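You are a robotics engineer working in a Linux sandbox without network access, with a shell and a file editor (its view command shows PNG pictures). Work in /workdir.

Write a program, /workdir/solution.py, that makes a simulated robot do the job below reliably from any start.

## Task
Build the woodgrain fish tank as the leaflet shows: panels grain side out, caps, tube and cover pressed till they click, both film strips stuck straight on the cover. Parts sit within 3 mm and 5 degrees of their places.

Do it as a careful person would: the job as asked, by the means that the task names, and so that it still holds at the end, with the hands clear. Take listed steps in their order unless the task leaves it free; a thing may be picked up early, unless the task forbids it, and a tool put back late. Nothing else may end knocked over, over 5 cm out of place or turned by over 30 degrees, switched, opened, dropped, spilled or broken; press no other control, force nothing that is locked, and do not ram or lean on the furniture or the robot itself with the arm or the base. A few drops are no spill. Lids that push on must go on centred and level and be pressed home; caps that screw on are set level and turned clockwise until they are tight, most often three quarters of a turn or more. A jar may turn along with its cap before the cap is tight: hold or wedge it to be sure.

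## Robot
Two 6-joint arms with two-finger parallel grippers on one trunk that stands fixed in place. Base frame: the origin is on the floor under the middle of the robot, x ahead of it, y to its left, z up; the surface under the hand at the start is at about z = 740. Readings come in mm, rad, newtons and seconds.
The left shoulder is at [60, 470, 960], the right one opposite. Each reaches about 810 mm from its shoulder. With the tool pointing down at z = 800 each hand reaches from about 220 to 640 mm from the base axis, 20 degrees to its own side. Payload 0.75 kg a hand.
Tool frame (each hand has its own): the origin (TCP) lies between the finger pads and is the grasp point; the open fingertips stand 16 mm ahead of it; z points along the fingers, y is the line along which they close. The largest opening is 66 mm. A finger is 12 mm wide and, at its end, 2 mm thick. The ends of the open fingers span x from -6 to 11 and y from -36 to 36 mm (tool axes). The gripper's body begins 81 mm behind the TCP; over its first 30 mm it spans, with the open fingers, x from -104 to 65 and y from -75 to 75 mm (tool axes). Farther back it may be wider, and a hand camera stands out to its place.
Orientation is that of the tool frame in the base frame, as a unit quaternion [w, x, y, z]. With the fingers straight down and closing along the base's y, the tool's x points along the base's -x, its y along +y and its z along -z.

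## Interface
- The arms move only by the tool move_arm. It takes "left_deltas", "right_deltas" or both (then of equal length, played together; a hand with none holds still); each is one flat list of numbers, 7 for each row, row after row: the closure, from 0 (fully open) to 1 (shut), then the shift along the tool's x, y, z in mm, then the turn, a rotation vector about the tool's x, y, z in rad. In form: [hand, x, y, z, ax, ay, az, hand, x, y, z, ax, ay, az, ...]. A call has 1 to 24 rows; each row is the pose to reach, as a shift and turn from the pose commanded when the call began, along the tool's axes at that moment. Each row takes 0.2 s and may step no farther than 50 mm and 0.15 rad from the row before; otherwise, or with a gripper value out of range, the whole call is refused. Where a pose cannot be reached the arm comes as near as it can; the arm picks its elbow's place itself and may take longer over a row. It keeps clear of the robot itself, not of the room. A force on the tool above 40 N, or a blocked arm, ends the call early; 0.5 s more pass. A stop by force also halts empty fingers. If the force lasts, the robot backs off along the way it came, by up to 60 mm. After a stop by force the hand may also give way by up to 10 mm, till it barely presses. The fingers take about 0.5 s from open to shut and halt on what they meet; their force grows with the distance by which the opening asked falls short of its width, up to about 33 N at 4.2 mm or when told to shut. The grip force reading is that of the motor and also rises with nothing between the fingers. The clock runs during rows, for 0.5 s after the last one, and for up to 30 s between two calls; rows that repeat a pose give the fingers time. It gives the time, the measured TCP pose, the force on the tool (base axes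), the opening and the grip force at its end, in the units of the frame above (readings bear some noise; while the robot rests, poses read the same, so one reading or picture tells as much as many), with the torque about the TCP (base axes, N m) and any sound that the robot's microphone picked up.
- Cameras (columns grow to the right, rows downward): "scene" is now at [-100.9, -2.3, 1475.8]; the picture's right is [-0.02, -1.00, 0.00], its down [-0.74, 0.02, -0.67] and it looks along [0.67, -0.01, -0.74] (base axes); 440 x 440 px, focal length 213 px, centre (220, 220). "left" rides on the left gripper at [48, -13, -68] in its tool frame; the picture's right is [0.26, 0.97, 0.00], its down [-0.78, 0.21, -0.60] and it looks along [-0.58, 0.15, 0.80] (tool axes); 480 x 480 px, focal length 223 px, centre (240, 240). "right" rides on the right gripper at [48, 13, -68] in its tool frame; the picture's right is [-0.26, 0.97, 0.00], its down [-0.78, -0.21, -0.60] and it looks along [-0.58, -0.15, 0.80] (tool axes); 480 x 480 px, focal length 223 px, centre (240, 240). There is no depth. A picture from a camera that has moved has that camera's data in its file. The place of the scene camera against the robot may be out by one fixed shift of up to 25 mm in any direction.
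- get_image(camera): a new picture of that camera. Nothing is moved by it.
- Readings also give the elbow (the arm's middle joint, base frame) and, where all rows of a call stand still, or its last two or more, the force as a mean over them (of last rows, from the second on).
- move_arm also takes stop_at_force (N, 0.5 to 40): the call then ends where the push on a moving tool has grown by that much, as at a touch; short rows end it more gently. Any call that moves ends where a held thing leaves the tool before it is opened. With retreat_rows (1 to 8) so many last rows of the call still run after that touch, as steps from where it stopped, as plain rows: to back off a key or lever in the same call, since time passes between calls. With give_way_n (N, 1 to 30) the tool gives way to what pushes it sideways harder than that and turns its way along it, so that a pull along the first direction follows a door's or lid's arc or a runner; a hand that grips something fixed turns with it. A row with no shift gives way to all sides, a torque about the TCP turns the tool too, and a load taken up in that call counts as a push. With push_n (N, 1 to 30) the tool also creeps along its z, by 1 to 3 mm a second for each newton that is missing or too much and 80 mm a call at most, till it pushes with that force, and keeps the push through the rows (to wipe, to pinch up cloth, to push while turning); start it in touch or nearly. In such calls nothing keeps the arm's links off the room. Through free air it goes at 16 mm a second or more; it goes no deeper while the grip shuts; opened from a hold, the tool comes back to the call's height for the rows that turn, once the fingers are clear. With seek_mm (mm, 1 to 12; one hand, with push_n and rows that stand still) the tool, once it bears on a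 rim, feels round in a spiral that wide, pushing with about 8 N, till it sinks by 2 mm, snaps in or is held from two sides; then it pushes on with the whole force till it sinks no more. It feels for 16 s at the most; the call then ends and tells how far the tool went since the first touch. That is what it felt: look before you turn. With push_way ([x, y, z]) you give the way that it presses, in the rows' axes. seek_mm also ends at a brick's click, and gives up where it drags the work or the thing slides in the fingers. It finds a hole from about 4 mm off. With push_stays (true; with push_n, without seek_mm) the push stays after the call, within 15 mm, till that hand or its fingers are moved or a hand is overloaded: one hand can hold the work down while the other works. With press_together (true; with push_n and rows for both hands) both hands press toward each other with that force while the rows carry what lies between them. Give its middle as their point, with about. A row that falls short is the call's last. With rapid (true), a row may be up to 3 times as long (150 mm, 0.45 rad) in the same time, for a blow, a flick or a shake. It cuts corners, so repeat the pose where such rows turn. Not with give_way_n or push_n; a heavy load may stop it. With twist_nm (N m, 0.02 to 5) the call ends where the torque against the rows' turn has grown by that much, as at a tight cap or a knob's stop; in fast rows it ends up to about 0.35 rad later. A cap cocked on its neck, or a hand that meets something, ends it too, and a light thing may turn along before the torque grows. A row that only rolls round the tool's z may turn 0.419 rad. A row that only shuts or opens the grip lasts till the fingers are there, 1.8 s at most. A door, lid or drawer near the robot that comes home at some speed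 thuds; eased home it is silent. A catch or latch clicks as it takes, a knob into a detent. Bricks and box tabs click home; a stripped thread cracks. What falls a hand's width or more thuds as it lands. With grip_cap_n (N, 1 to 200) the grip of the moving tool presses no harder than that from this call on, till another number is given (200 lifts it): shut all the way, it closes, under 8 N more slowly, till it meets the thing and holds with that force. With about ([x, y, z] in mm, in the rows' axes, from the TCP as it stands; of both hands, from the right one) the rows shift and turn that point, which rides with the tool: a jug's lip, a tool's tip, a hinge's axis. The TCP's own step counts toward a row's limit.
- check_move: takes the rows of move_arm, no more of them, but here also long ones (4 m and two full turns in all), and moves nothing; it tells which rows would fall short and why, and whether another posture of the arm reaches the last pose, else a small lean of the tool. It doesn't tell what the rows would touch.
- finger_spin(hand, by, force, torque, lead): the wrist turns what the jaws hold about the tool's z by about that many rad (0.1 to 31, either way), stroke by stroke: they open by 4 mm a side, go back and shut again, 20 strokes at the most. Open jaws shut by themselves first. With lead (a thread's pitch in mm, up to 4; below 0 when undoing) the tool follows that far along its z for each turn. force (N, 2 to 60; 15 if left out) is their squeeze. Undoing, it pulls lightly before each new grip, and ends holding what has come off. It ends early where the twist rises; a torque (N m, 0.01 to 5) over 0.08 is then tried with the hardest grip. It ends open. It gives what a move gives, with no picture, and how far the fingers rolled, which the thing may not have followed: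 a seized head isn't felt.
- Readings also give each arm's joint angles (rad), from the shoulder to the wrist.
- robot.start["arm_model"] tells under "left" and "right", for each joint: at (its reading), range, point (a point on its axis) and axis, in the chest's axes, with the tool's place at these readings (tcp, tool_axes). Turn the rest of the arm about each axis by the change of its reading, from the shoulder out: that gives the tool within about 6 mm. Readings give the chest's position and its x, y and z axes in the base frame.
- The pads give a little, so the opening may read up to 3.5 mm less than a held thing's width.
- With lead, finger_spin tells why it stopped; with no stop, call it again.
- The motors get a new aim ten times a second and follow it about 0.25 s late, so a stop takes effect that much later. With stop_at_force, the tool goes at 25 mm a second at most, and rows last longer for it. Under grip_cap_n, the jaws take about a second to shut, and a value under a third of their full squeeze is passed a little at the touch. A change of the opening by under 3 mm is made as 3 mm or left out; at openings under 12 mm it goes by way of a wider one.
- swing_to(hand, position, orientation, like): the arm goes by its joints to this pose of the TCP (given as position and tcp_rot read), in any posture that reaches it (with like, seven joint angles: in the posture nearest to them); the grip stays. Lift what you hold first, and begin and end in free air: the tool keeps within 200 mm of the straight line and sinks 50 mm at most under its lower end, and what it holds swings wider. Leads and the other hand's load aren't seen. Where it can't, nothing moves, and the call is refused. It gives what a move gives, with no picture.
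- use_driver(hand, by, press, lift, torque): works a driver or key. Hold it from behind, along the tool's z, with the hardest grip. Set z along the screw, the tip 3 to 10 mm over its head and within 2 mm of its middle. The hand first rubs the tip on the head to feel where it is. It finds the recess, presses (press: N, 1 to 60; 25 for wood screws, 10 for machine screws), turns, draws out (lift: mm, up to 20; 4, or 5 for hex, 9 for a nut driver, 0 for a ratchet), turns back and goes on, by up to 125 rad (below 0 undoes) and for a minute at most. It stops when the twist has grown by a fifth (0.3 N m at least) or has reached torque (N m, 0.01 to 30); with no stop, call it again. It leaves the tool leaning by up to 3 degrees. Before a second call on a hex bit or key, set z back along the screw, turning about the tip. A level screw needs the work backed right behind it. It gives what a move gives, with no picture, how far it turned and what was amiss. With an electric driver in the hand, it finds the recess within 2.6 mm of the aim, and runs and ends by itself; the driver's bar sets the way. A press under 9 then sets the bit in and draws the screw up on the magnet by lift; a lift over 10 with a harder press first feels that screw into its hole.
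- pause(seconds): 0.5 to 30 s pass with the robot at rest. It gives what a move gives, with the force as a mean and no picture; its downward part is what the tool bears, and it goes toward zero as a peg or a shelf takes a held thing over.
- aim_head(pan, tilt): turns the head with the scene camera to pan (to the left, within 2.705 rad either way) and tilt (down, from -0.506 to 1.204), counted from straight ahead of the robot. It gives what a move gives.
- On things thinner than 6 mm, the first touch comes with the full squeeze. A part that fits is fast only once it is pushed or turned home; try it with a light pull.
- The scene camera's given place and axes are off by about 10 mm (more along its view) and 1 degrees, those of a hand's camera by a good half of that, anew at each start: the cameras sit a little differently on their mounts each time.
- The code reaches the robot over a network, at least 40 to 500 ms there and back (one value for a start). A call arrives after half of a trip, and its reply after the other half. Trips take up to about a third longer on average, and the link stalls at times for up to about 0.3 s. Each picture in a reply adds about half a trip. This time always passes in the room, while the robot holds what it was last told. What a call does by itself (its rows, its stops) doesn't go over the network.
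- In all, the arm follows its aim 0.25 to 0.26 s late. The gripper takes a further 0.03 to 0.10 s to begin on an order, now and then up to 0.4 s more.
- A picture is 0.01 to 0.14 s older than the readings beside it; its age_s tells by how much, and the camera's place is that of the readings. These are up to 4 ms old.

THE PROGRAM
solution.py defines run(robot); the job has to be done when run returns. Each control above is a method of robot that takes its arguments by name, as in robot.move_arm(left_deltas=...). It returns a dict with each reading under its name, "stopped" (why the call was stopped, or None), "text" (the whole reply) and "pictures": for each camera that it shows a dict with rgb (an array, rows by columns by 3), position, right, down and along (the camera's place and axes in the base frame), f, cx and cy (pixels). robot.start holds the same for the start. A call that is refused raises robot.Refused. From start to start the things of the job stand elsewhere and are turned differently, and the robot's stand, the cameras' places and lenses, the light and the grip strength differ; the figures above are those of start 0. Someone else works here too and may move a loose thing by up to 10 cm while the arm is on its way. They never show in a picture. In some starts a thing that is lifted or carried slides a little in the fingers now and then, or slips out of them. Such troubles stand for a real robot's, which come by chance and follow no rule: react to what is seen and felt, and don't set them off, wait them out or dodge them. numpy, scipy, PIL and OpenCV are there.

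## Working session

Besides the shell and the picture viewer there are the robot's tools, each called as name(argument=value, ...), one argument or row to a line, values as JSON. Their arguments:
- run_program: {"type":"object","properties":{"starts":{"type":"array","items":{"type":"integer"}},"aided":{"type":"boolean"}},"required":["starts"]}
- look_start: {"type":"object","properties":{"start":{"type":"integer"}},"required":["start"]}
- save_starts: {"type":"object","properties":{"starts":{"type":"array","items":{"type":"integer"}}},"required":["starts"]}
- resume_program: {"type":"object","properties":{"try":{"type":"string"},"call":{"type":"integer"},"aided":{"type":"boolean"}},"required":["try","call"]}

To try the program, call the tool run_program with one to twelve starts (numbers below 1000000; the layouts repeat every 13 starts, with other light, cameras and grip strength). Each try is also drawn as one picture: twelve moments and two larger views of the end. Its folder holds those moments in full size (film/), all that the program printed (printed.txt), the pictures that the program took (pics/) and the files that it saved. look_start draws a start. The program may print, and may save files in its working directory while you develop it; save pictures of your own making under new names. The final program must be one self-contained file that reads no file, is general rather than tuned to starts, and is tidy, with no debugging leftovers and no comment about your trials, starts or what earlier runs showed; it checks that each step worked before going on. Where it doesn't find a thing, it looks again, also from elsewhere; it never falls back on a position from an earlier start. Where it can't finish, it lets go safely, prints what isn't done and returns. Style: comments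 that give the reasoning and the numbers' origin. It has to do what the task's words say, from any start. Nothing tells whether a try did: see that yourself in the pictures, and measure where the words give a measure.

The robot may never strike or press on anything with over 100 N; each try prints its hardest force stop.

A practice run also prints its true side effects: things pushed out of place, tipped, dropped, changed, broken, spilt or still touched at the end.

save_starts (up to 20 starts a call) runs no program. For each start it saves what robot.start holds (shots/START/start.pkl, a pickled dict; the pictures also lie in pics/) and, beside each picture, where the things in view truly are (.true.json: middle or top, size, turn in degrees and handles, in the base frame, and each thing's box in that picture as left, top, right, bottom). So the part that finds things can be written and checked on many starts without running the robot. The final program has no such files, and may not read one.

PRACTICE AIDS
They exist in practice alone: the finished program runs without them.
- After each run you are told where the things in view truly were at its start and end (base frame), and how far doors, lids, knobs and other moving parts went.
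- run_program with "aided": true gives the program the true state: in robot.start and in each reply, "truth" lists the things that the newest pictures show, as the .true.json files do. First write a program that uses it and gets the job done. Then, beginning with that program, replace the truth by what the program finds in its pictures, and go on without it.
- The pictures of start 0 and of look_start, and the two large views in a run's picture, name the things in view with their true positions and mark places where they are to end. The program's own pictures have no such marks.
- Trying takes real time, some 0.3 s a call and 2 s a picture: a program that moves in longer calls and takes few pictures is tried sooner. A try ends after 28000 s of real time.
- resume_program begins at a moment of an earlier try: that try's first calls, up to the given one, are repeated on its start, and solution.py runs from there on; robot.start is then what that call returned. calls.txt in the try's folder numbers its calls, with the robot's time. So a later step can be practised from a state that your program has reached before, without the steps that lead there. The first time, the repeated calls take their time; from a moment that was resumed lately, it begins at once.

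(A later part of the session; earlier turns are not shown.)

```bash
cd /workdir && cmp solution.py bak/final_057.py && echo same && wc -l solution.py && ls && ls src dev bak | head -120
```

```text
same
2750 solution.py
bak
dev
exp
pics
runs
shots
solution.py
src
start0
t.py
t2.py
tr.py
v
bak:
10.tgz
12.tgz
13.tgz
14.tgz
15.tgz
16.tgz
17.tgz
18.tgz
19.tgz
20.tgz
21.tgz
22.tgz
23.tgz
24.tgz
25.tgz
26.tgz
27.tgz
final_039.py
final_051.py
final_057.py

dev:
along.py
along2.py
alongv.py
an.py
ba10.pkl
ba2.pkl
ba3.pkl
base0.py
base1.py
bundle.py
c.py
cal.py
cal10.pkl
cal2.pkl
cal3.pkl
cap.py
cap2.py
capw.py
capyaw.py
capz.py
case.txt
ck.py
creep.py
d.sh
dabf.py
dry.py
ed.py
ends.py
ew.py
ew2.py
faces.py
fake.py
fingers.py
first.py
fm.sh
fmap.py
fs.py
fw.py
glare.py
glare2.py
hh.py
hid.py
hs.py
inh.py
jl.py
lag.py
layouts.py
lib.py
lm.py
log.py
ls.py
mem.py
mk.sh
mont.py
moved.py
near.py
ortho.py
ov.py
parts_D.py
ph.py
pics.py
pm.py
pr.py
pv.py
rd.py
rect.py
refind.py
rel.py
replay.py
resume.txt
rp.py
rs.sh
rv.py
seat.py
selfgap.py
setd.py
sf.py
slide.py
slides.py
slips.py
smap.py
spill.py
st.py
sw.py
t_dry.py
t_find.py
t_path.py
tr.py
truths.pkl
tube.py
views.py
w.py
zm.py

src:
10_geom.py
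20_shapes.py
```

```bash
cd /workdir && cat src/75_film.py
```

```text
# ----------------------------------------------------------------------------
# The film strips. They are limp, so each hand pinches one overhanging end by
# its faces and the two carry a strip between them.
# ----------------------------------------------------------------------------

BEND = 34.0  # degrees: the flattest that a hand can point with its palm clear of the board
BITE = 9.0  # how much of an end the pads take
PINCH = 12  # N: ample for a pull of 2 to 5 N, and over a third of the full squeeze, so it isn't overshot

# The strips' places on the cover: the middles of its flat top and of its slope.
FILM_PLACES = {"top": shift(11, 0, 30.5), "slope": shift(-17, 0, 19) @ turn(1, -np.pi / 4) @ shift(z=0.5)}

# Stages of a hand: its opening, and how far its lower finger is outward and upward of where it holds the end.
ABOVE, BESIDE, UNDER = (22, 22, 30), (22, 22, -17), (22, -0.5, -20)
# Fingers shut on the flat strip would drive it lengthwise, so the lower one first raises the end to their
# slant. So would a hand that moved while the other was still open; the last 6 mm are shut with the TCP at rest.
SHUTTING, SHUT = ((22, 0, -2), (14, 0, -1), (6, 1.7, -1.5)), (0, 0, 1)
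# The hands come together as they rise, so that the strip peels off from both ends instead of being stretched.
PEELING = ((0, -4, 12), (0, -9, 24), (0, -12, 40), (0, -14, 55))
# Carried, it sags by 12 mm. Much higher over the cover, the left wrist would come to its limit.
CARRYING, AWAY = (0, -2, 28), (6, 25, 17)


def end_pose(side, slant, way_round, opening, out, up):
    """The tool's pose against the strip. It may come at a slant, and with its camera on either side."""
    end = turn(2, np.pi * (side == "right")) @ shift(0, FOLD + out, up) @ turn(0, BEND * DEG)
    return (end @ shift(0, TAB - BITE / 2, opening / 2) @ turn(2, slant * DEG) @ turn(0, np.pi / 2)
            @ turn(2, way_round * DEG) @ shift(*BITE / 2 * EZ - TIP_CORNERS.mean(0)))


class Ends:
    """Both hands at the ends of one strip."""

    def __init__(self, rig, strip, place):
        self.rig, cover, room = rig, strip.world.cover, Room(standing(strip.world, strip))
        over = cover.pose @ FILM_PLACES["top"]
        self.route = [strip.pose, shift(z=over[2, 3] - strip.pose[2, 3]) @ strip.pose, over]
        stages = [(strip.pose, stage) for stage in (ABOVE, BESIDE, UNDER, SHUTTING[0])]
        stages += [(frame, CARRYING) for frame in self.route]
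        stages += [(cover.pose @ place, stage) for stage in (CARRYING, (AWAY[0], 0, 0), AWAY)]

        def cost(arm, way):
            angles = [arm.solve(frame @ end_pose(arm.side, *way, *stage)) for frame, stage in stages]
            strain = arm.strain(np.array(angles)).max()
            # Between the plinth, the board and the rack, the hands may have to do with less room than elsewhere.
            for room.care in (1, 0.6, 0.25) if np.isfinite(strain) else ():
                if all(room.admits_arm(arm, q, stage[0]) for q, (_, stage) in zip(angles, stages)):
                    return strain / 2 + abs(way[0]) / 20 + way[1] / 360 + 5 * (1 - room.care) ** 2
            return np.inf

        self.offset = np.eye(4)  # how far from the planned spots the fingers shut
        self.strip, self.holding, self.laid, self.trim = strip, set(), False, np.zeros(6)
        best = {arm: min((cost(arm, way), way) for way in itertools.product(range(-30, 31, 10), (0, 180))) for arm in rig.arms}
        self.effort, self.ways = max(best.values())[0], {arm: way for arm, (_, way) in best.items()}
        require(np.isfinite(self.effort), "no room for a hand at the film strip's end")

    def pose(self, arm, stage):
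        return end_pose(arm.side, *self.ways[arm], *stage)

    def move(self, frames, stages, speed, free=True):
        """Takes the hands, in step, through these stages at these poses of the strip."""
        paths = {}
        for arm in self.rig.arms:
            arm.opening = stages[-1][0]
            paths[arm] = arm.line(*(frame @ self.pose(arm, stage) for frame in frames for stage in stages), steps=8)
            require(np.isfinite(arm.strain(np.array(paths[arm]))).all(), "out of reach")
        require(self.rig.follow(paths, speed, free), "stopped on the way")

    def settle(self, frame, stage):
        """Moves to a stage in free air, and again while the readings show a hand to be over 2 mm off."""
        for _ in range(3):
            self.move([frame], [stage], 40)
            if all(np.linalg.norm(apply(arm.tool.pose, TIP) - apply(frame @ self.pose(arm, stage), TIP)) < 2 for arm in self.rig.arms):
                break

    def halves(self):
        """Where the strip would be by each hand, if that holds it as planned."""
        return [arm.tool.pose @ inv(self.pose(arm, (0, 0, 0))) for arm in self.rig.arms]

    def between(self):
        """The pose of the strip when it is taut between the hands."""
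        halves = self.halves()
        left, right = apply(halves[0], FOLD * EY), apply(halves[1], -FOLD * EY)
        along = unit(left - right)
        across = unit(np.cross(along, sum(halves)[:3, 2]))
        pose = shift(*(left + right) / 2)
        pose[:3, :3] = np.column_stack([across, along, np.cross(across, along)])
        return pose

    def lower(self, frame, heights):
        """Brings the strip down taut, as slack would stick as a hump. Each hand aims 1.8 mm farther out
        than it is, for a pull of about 2 N. That also bends the arms aside, which each step trims out."""
        for height in heights:
            left, right = self.halves()
            out = (left - right)[:3, 3] @ frame[:3, 1] / 2 + 1.8
            require(out < 4.5, "the film strip has slipped out")  # held at both ends, it stops the hands sooner
            self.move([frame @ twist(self.trim)], [(0, out, height)], 20, free=False)
            if height > 0:
                self.trim -= 0.6 * untwist(inv(frame @ shift(z=height)) @ self.between())


def touches(strip, half, arm, room):
    """Poses in which the shut fingertips touch the strip's left (1) or right (-1) half, every 22 mm."""
    spots = apply(strip.pose, np.outer(np.arange(0.5, 4) * TAB * half, EY) + 0.5 * EZ)

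    def poses_with(attitude):
        corners = apply(attitude, np.vstack([TIP_CORNERS + side * EY for side in (-2, 2)]))
        depths = -corners @ strip.pose[:3, 2]
        return np.array([shift(*spot - corners[depths > depths.max() - 1].mean(0)) @ attitude for spot in spots])

    def strain(poses):
        return arm.strain(arm.solve(shift(z=25) @ poses)).max()

    # Straight down, the hands don't reach so high; they lean toward their shoulders.
    axis = unit(np.cross(EZ, shoulder(arm.side) - spots[0]))
    attitudes = [twist([0, 0, 0, *lean * DEG * axis]) @ pose for lean in (25, 40, 50) for pose in turned(turn(1, np.pi), 0, 360, 45)]
    for poses in sorted(map(poses_with, attitudes), key=strain):
        if all(room.admits_arm(arm, q, 0) for z in (25, 3) for q in arm.solve(shift(z=z) @ poses)):
            return poses
    raise Trouble("no way to press the film strip down")


class Finisher(Builder):
    ends = None  # the hands' hold on the strip in work

    def efforts_ahead(self):
        yield from super().efforts_ahead()
        yield from (Ends(self.rig, strip, place).effort for strip, place in zip(self.bench.strips, FILM_PLACES.values()))

    def peel(self, strip, ends):
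        arms = self.rig.arms
        self.rig.grip({arm: ABOVE[0] for arm in arms})
        for arm in arms:
            self.travel(arm, arm.solve(strip.pose @ ends.pose(arm, ABOVE)))
        for stage in (BESIDE, UNDER):
            for arm in arms:
                self.look(arm.camera)
            require(strip.found, "the film strip has been moved")
            ends.settle(strip.pose, stage)
        strip.found, ends.holding = False, set(arms)
        for stage in SHUTTING[:-1]:
            ends.move([strip.pose], [stage], 25)
        ends.settle(strip.pose, SHUTTING[-1])
        self.rig.grip({arm: 0.0 for arm in arms}, PINCH)
        ends.offset = flattened(inv(strip.pose) @ ends.between())
        for stage in PEELING:
            ends.move([strip.pose], [stage], 25, free=False)
        for other in self.bench.strips:
            other.doubt([0 if other.seated else 3] * 2 + [0] * 4)
        # A tug tells whether both hands have it. It comes low over the block, where one hand alone drags the strip
        # by only 6 mm; from higher up, that would leave too little overhang to take the other end again.
        ends.move([strip.pose], [(0, -1, 20)], 25, free=False)
        ends.lower(strip.pose, [20] * 4)
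        ends.move([strip.pose], [CARRYING], 25, free=False)
        ends.trim[:] = 0

    def see_strip(self, strip, pose, bend, sigmas):
        """Fits the strip from about that pose in both hands' cameras. Gives the share of its edges that they show."""
        cover = self.bench.cover
        strip.pieces, strip.found, strip.seated = strip_shape(bend), True, True
        strip.put(cover, inv(cover.pose) @ pose, sigmas)
        return tally(self.look(arm.camera).supports[strip] for arm in self.rig.arms)[0]

    def lay(self, strip, ends, place):
        """Till it is pressed, a strip comes off again; so one that lies askew is laid anew."""
        bench, rig, aim = self.bench, self.rig, place @ ends.offset
        cover, steepness, stack = bench.cover, place[2, 0], (bench.plinth, bench.tank, bench.hood)
        for part in stack:
            part.unsettle(1)  # each press on the cover may have shifted them within their play
        ends.move(ends.route[1:], [CARRYING], 90)
        for last in (False, False, False, True):
            ends.move([cover.pose @ aim], [CARRYING], 50)
            ends.lower(cover.pose @ aim, (14, 10))
            self.see_strip(strip, ends.between(), BEND, [3, 0, 2, 0.5, 3, 1.5])
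            # It keeps about a quarter of its sag to the side, and on the slope its lower edge lands first.
            sag = np.clip((inv(place) @ strip.local)[0, 3], -4, 4)
            ends.lower(cover.pose @ aim @ shift(1.1 * steepness - 0.25 * sag), (7, 4.5, 2.5, -1))
            # Only against the black cover does it show well: the table has its colour.
            share = self.see_strip(strip, cover.pose @ place, BEND, [3, 0, 0.3, 0.1, 0.3, 1.5])
            miss = flattened(inv(place) @ strip.local)
            if last or (share > 0.4 and abs(miss[0, 3]) < min(1.9, 3.2 - FOLD * abs(yaw_of(miss)))):
                break
            ends.move([cover.pose @ aim], PEELING[:2], 20, free=False)
            strip.found = False
            for part in stack:
                part.unsettle(2)  # the glue drags them along
            for arm in rig.arms:
                self.look(arm.camera)
            if share > 0.4:
                aim = aim @ twist(-untwist(miss) / 2)  # about half of a miss is chance
        rig.command({arm: [arm.pushing(arm.tool.pose, np.zeros(3))] * 2 for arm in rig.arms})
        strip.pieces, ends.laid = strip_shape(0), True

    def release(self, ends, arm):
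        """Opens a little and draws the lower finger out from under the strip's end."""
        self.rig.grip({arm: AWAY[0]})
        away = arm.tool.pose @ inv(ends.pose(arm, (0, 0, 0))) @ ends.pose(arm, AWAY)
        self.rig.follow({arm: arm.line(away)}, 20, free=False)
        ends.holding.remove(arm)

    def take_back(self, ends):
        """Carries the strip back to where it lay. How it lies there, a search has to tell."""
        strip, board, home = ends.strip, self.bench.board, ends.route[0]
        strip.pieces, strip.found, strip.seated = strip_shape(DROOP), False, False
        strip.put(board, inv(board.pose) @ home, np.zeros(6))
        reached = np.argmin([np.linalg.norm((frame @ shift(z=CARRYING[2]) - ends.between())[:3, 3]) for frame in ends.route])
        with contextlib.suppress(Trouble):
            ends.move(ends.route[reached::-1], [CARRYING], 60, free=False)
            ends.move([home], [*PEELING[1::-1], SHUT], 25, free=False)

    def recover(self):
        """Hands that are left pinching a strip first let go of it, or they would tear it away."""
        ends, hood = self.ends, self.bench.hood
        if ends:
            if ends.holding and not ends.laid:
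                self.take_back(ends)
            for arm in list(ends.holding):
                self.release(ends, arm)
            # The hood only rests on the tank, so a jolt may have taken it off. Black on black, it shows half its edges.
            views = [self.look(arm.camera) for arm in self.rig.arms]
            share, count = tally(view.supports[part] for view in views for part in hood.group)
            hood.seated &= share > 0.3 or count < 40
        super().recover()

    def require_hood(self):
        require(self.bench.hood.found and self.bench.hood.seated, "the hood isn't on the tank")

    def dab(self, strip, half, arm):
        """Presses one half of the strip down with the shut fingertips, from the middle outward.

        On the slope the push leans only half as far as the face does, so that the tank doesn't tip."""
        way, poses = -unit(strip.pose[:3, 2] + EZ), touches(strip, half, arm, self.room(arm))
        self.rig.grip({arm: 0.0})
        self.travel(arm, arm.solve(shift(z=25) @ poses[0]))
        for last, pose in zip([poses[0], *poses], poses):
            self.rig.follow({arm: arm.line(shift(*-7 * way) @ last, shift(*-7 * way) @ pose, pose)}, 35, free=False)
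            self.rig.command({arm: [arm.pushing(pose, force * way) for force in (3, 6, 6, 6)]})
        self.withdraw(arm, [-25 * way])

    def lay_film(self, place):
        """Takes the next step toward a strip laid at that place on the cover. Tells whether it is."""
        bench = self.bench
        self.take_stock(bench.plinth, *bench.strips)
        for arm in self.rig.arms:
            self.make_way_for(arm)
        strip = next((strip for strip in bench.strips if strip.found and not strip.seated), None)
        require(strip, "the film strip isn't in sight")
        self.require_hood()
        try:
            self.ends = Ends(self.rig, strip, place)
        except Trouble:
            station = self.best_station(lambda: [Ends(self.rig, strip, place).effort])
            strip.found = station is not None  # with no way at all, it may not lie as it was thought to
            return self.shift_plinth(station)
        self.peel(strip, self.ends)
        self.lay(strip, self.ends, place)
        return True

    def press_film(self, place):
        """The glue clings to a finger that is drawn out, and would drag the strip along. So one hand
        holds on while the other lets go and presses its half down."""
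        ends, strip, arms = self.ends, self.ends.strip, self.rig.arms
        if not ends.holding:
            self.take_stock(self.bench.plinth)
        self.require_hood()
        for arm, half in zip(arms, SIDE.values()):
            if arm in ends.holding:
                self.release(ends, arm)
            if not ends.holding:  # with both hands free, the nearer one presses
                arm = self.nearer_arm(apply(strip.pose, 2 * TAB * half * EY))
                self.make_way_for(arm)
            self.dab(strip, half, arm)
        self.rig.grip({arm: OPEN for arm in arms})
        self.bench.plinth.unsettle(1)
        share = self.see_strip(strip, self.bench.cover.pose @ place, 0, [2, 2, 0.2, 0.1, 0.3, 1])
        require(share > 0.4, "the film strip doesn't lie flat")
        return True
```

```bash
cd /workdir; ls runs | tail -30; ls runs/057_start224 | head; cat dev/resume.txt; cat dev/rs.sh; cat dev/mk.sh; ls exp
```

```text
053_start207
053_start208
053_start211
054_start204
054_start207
054_start209
054_start213
054_start214
054_start218
055_start204
055_start207
055_start209
055_start213
055_start214
055_start218
056_start204
056_start207
056_start218
057_start222
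057_start223
057_start224
057_start225
057_start226
057_start227
057_start228
057_start229
057_start230
057_start231
057_start232
057_start233
calls.txt
film
film.png
pics
printed.txt
solution.py
029_start47/ck219.pkl
035_start98/ck382.pkl
035_start101/ck409.pkl
044_start174/ck494.pkl
047_start191/ck516.pkl
#!/bin/bash
# rs.sh run ck : registers the checkpoint and prints the call to resume at
echo "$1/ck$2.pkl" >> /workdir/dev/resume.txt
awk -v n=$2 '$1+0<=n && $1+0>0 && !/get_image/ {l=$0} END{print l}' /workdir/runs/$1/calls.txt | cut -c1-80
#!/bin/bash
# mk.sh [experiment file]: development build; mk.sh final: the finished program
cd /workdir
if [ "$1" = final ]; then cat src/*.py > solution.py; else cat src/*.py dev/log.py "$@" > solution.py; echo 'run=spied(run)' >> solution.py; fi
python3 -c "compile(open('solution.py').read(),'solution.py','exec')" && wc -l solution.py
drop.py
e1.py
e2.py
e3.py
e4.py
e5.py
e6.py
flat.py
full.py
gauge.py
inject.py
jolt.py
mend.py
nopress.py
tubeoff.py
tug.py
wig.py
```

```bash
cd /workdir && sed -n 545,600p runs/057_start224/calls.txt | cut -c1-220; cat runs/057_start224/printed.txt | tail -20
```

```text
545 1152.4 s move_arm
546 1154.6 s move_arm
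547 1160.2 s move_arm
548 1162.5 s move_arm
549 1168.0 s move_arm
550 1173.8 s move_arm
551 1179.4 s move_arm
552 1181.5 s move_arm
553 1183.5 s move_arm
554 1183.8 s get_image
555 1184.5 s get_image
556 1186.7 s move_arm
557 1188.5 s move_arm
558 1190.5 s move_arm
559 1192.5 s move_arm
560 1192.8 s get_image
561 1193.5 s get_image
562 1195.2 s move_arm
563 1196.9 s move_arm
564 1200.1 s move_arm
565 1201.9 s move_arm
566 1206.8 s move_arm
567 1209.2 s move_arm
568 1210.7 s move_arm
569 1213.7 s move_arm
570 1215.3 s move_arm
571 1217.5 s move_arm
572 1219.1 s move_arm
573 1221.8 s move_arm
574 1223.4 s move_arm
575 1225.1 s move_arm
576 1226.7 s move_arm
577 1230.0 s move_arm
578 1234.3 s move_arm
579 1235.2 s swing_to
580 1236.8 s move_arm
581 1242.4 s move_arm
582 1244.2 s move_arm
583 1247.2 s move_arm
584 1248.8 s move_arm
585 1252.4 s move_arm
586 1254.0 s move_arm
587 1257.4 s move_arm
588 1259.0 s move_arm
589 1262.1 s move_arm
590 1263.7 s move_arm
591 1265.8 s move_arm
592 1268.2 s move_arm
593 1268.4 s get_image
594 1268.9 s get_image
595 1270.4 s get_image
596 1270.8 s get_image
597 1276.7 s move_arm
598 1278.2 s move_arm
599 1279.9 s move_arm
600 1280.1 s get_image
Gave up: the hood isn't on the tank. Not done: pressing the film strip on the slope.
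```

```bash
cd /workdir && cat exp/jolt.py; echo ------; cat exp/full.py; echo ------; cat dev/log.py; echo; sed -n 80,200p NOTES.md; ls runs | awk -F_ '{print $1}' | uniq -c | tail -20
```

```text
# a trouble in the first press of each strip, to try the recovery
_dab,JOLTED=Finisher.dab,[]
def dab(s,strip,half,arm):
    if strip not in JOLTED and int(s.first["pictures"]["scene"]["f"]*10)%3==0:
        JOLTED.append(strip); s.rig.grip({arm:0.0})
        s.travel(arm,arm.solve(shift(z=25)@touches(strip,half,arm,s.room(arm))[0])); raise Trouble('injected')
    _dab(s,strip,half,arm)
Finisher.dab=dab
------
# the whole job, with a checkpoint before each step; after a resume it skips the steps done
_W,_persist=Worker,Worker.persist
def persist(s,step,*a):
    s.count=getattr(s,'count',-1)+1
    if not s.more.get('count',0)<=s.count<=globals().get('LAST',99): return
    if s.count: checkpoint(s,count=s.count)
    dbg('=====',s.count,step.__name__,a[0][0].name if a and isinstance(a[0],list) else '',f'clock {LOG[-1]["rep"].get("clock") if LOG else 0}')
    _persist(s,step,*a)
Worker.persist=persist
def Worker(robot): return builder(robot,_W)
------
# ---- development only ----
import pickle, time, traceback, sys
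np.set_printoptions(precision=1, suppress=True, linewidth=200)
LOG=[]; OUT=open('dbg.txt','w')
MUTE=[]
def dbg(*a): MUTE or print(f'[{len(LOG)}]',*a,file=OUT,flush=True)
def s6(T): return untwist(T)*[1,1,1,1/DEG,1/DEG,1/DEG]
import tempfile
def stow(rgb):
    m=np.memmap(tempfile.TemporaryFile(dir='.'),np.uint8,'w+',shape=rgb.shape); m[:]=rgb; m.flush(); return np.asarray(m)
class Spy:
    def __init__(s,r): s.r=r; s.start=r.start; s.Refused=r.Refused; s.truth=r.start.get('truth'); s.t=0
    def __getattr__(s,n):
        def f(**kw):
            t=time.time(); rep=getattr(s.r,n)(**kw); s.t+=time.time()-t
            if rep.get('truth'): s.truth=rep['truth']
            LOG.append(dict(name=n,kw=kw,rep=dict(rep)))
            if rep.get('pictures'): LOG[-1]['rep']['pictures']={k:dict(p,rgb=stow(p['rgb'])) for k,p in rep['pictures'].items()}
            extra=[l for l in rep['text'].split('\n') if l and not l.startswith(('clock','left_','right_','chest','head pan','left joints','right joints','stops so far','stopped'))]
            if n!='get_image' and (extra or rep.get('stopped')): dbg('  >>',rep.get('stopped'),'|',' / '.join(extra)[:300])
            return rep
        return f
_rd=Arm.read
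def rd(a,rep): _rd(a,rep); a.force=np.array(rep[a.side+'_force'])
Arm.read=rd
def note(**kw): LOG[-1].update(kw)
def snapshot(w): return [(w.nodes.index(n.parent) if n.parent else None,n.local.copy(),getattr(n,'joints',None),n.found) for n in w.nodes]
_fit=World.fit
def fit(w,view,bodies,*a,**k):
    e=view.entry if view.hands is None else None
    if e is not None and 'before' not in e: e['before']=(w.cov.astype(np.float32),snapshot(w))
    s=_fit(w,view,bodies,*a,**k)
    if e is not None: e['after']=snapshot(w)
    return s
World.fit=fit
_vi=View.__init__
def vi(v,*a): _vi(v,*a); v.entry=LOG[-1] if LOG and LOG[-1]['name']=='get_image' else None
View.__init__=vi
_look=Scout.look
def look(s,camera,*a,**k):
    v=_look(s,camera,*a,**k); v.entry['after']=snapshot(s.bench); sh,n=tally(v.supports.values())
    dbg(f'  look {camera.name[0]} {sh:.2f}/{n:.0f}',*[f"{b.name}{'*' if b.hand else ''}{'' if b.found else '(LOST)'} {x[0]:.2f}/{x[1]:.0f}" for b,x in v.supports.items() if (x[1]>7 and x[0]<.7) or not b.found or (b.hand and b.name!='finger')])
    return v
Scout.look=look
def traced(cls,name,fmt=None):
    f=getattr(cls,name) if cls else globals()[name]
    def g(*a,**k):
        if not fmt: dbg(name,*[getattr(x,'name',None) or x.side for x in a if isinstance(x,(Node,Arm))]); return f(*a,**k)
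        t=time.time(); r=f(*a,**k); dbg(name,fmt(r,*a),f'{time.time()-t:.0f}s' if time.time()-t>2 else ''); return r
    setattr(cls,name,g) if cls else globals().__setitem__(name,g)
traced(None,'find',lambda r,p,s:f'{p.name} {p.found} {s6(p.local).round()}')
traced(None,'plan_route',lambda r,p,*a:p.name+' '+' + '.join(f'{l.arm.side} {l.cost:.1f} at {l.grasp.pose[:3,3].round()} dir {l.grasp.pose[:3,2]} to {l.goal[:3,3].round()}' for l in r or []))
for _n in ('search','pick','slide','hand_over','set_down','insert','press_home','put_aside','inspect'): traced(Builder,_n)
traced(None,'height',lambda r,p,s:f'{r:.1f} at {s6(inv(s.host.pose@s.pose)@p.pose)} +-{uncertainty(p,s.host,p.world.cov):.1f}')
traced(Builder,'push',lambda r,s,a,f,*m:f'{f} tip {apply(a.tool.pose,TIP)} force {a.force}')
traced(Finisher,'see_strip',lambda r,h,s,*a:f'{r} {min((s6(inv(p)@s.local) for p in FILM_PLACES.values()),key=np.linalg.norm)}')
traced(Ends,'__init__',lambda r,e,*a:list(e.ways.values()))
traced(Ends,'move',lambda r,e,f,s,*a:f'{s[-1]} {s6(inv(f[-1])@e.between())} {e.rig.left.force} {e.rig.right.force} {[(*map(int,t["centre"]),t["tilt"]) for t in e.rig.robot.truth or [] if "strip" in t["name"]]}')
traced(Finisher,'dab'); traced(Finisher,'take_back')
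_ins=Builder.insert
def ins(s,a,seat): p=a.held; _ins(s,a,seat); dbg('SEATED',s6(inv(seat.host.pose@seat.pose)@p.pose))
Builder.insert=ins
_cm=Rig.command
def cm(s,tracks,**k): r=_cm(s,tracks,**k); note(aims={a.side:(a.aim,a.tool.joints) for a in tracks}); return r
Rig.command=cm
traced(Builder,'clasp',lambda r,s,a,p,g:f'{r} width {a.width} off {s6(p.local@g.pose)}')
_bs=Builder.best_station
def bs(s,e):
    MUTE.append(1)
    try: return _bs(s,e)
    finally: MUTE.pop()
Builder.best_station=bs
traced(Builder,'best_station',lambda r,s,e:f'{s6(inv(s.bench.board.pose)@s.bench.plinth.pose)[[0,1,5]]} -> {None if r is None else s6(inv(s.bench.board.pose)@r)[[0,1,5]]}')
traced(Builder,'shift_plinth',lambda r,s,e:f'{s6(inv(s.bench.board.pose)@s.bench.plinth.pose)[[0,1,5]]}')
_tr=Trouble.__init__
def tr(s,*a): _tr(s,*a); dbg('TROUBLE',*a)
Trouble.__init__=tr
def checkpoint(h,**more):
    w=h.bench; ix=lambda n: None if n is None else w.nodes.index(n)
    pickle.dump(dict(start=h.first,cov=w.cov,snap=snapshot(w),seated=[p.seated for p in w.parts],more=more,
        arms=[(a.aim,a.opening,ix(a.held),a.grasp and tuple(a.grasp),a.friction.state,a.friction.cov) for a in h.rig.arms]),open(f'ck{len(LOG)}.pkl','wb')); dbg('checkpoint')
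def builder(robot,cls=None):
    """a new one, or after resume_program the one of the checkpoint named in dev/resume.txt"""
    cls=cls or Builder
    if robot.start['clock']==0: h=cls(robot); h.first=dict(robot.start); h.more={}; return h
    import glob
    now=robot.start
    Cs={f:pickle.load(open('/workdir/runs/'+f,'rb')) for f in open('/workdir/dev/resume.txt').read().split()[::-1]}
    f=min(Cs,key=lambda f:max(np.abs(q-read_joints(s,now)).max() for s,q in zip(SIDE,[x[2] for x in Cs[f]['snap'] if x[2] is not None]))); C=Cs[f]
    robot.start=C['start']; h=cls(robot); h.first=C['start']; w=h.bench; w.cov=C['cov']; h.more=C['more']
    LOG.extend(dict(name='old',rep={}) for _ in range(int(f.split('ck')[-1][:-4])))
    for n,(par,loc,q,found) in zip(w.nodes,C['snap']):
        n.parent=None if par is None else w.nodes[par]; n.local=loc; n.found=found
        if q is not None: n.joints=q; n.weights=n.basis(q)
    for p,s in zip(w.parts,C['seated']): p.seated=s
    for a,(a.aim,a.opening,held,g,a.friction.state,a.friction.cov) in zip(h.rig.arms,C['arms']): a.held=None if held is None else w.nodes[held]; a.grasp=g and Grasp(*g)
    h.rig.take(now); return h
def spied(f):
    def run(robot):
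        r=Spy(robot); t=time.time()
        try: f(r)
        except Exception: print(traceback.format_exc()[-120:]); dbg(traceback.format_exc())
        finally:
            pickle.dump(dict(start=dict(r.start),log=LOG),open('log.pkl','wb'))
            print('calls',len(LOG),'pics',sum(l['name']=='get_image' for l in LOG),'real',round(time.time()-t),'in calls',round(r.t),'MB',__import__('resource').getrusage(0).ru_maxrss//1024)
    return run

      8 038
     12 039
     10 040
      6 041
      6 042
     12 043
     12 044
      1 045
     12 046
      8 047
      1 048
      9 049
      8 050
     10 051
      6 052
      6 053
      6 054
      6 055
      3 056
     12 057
```

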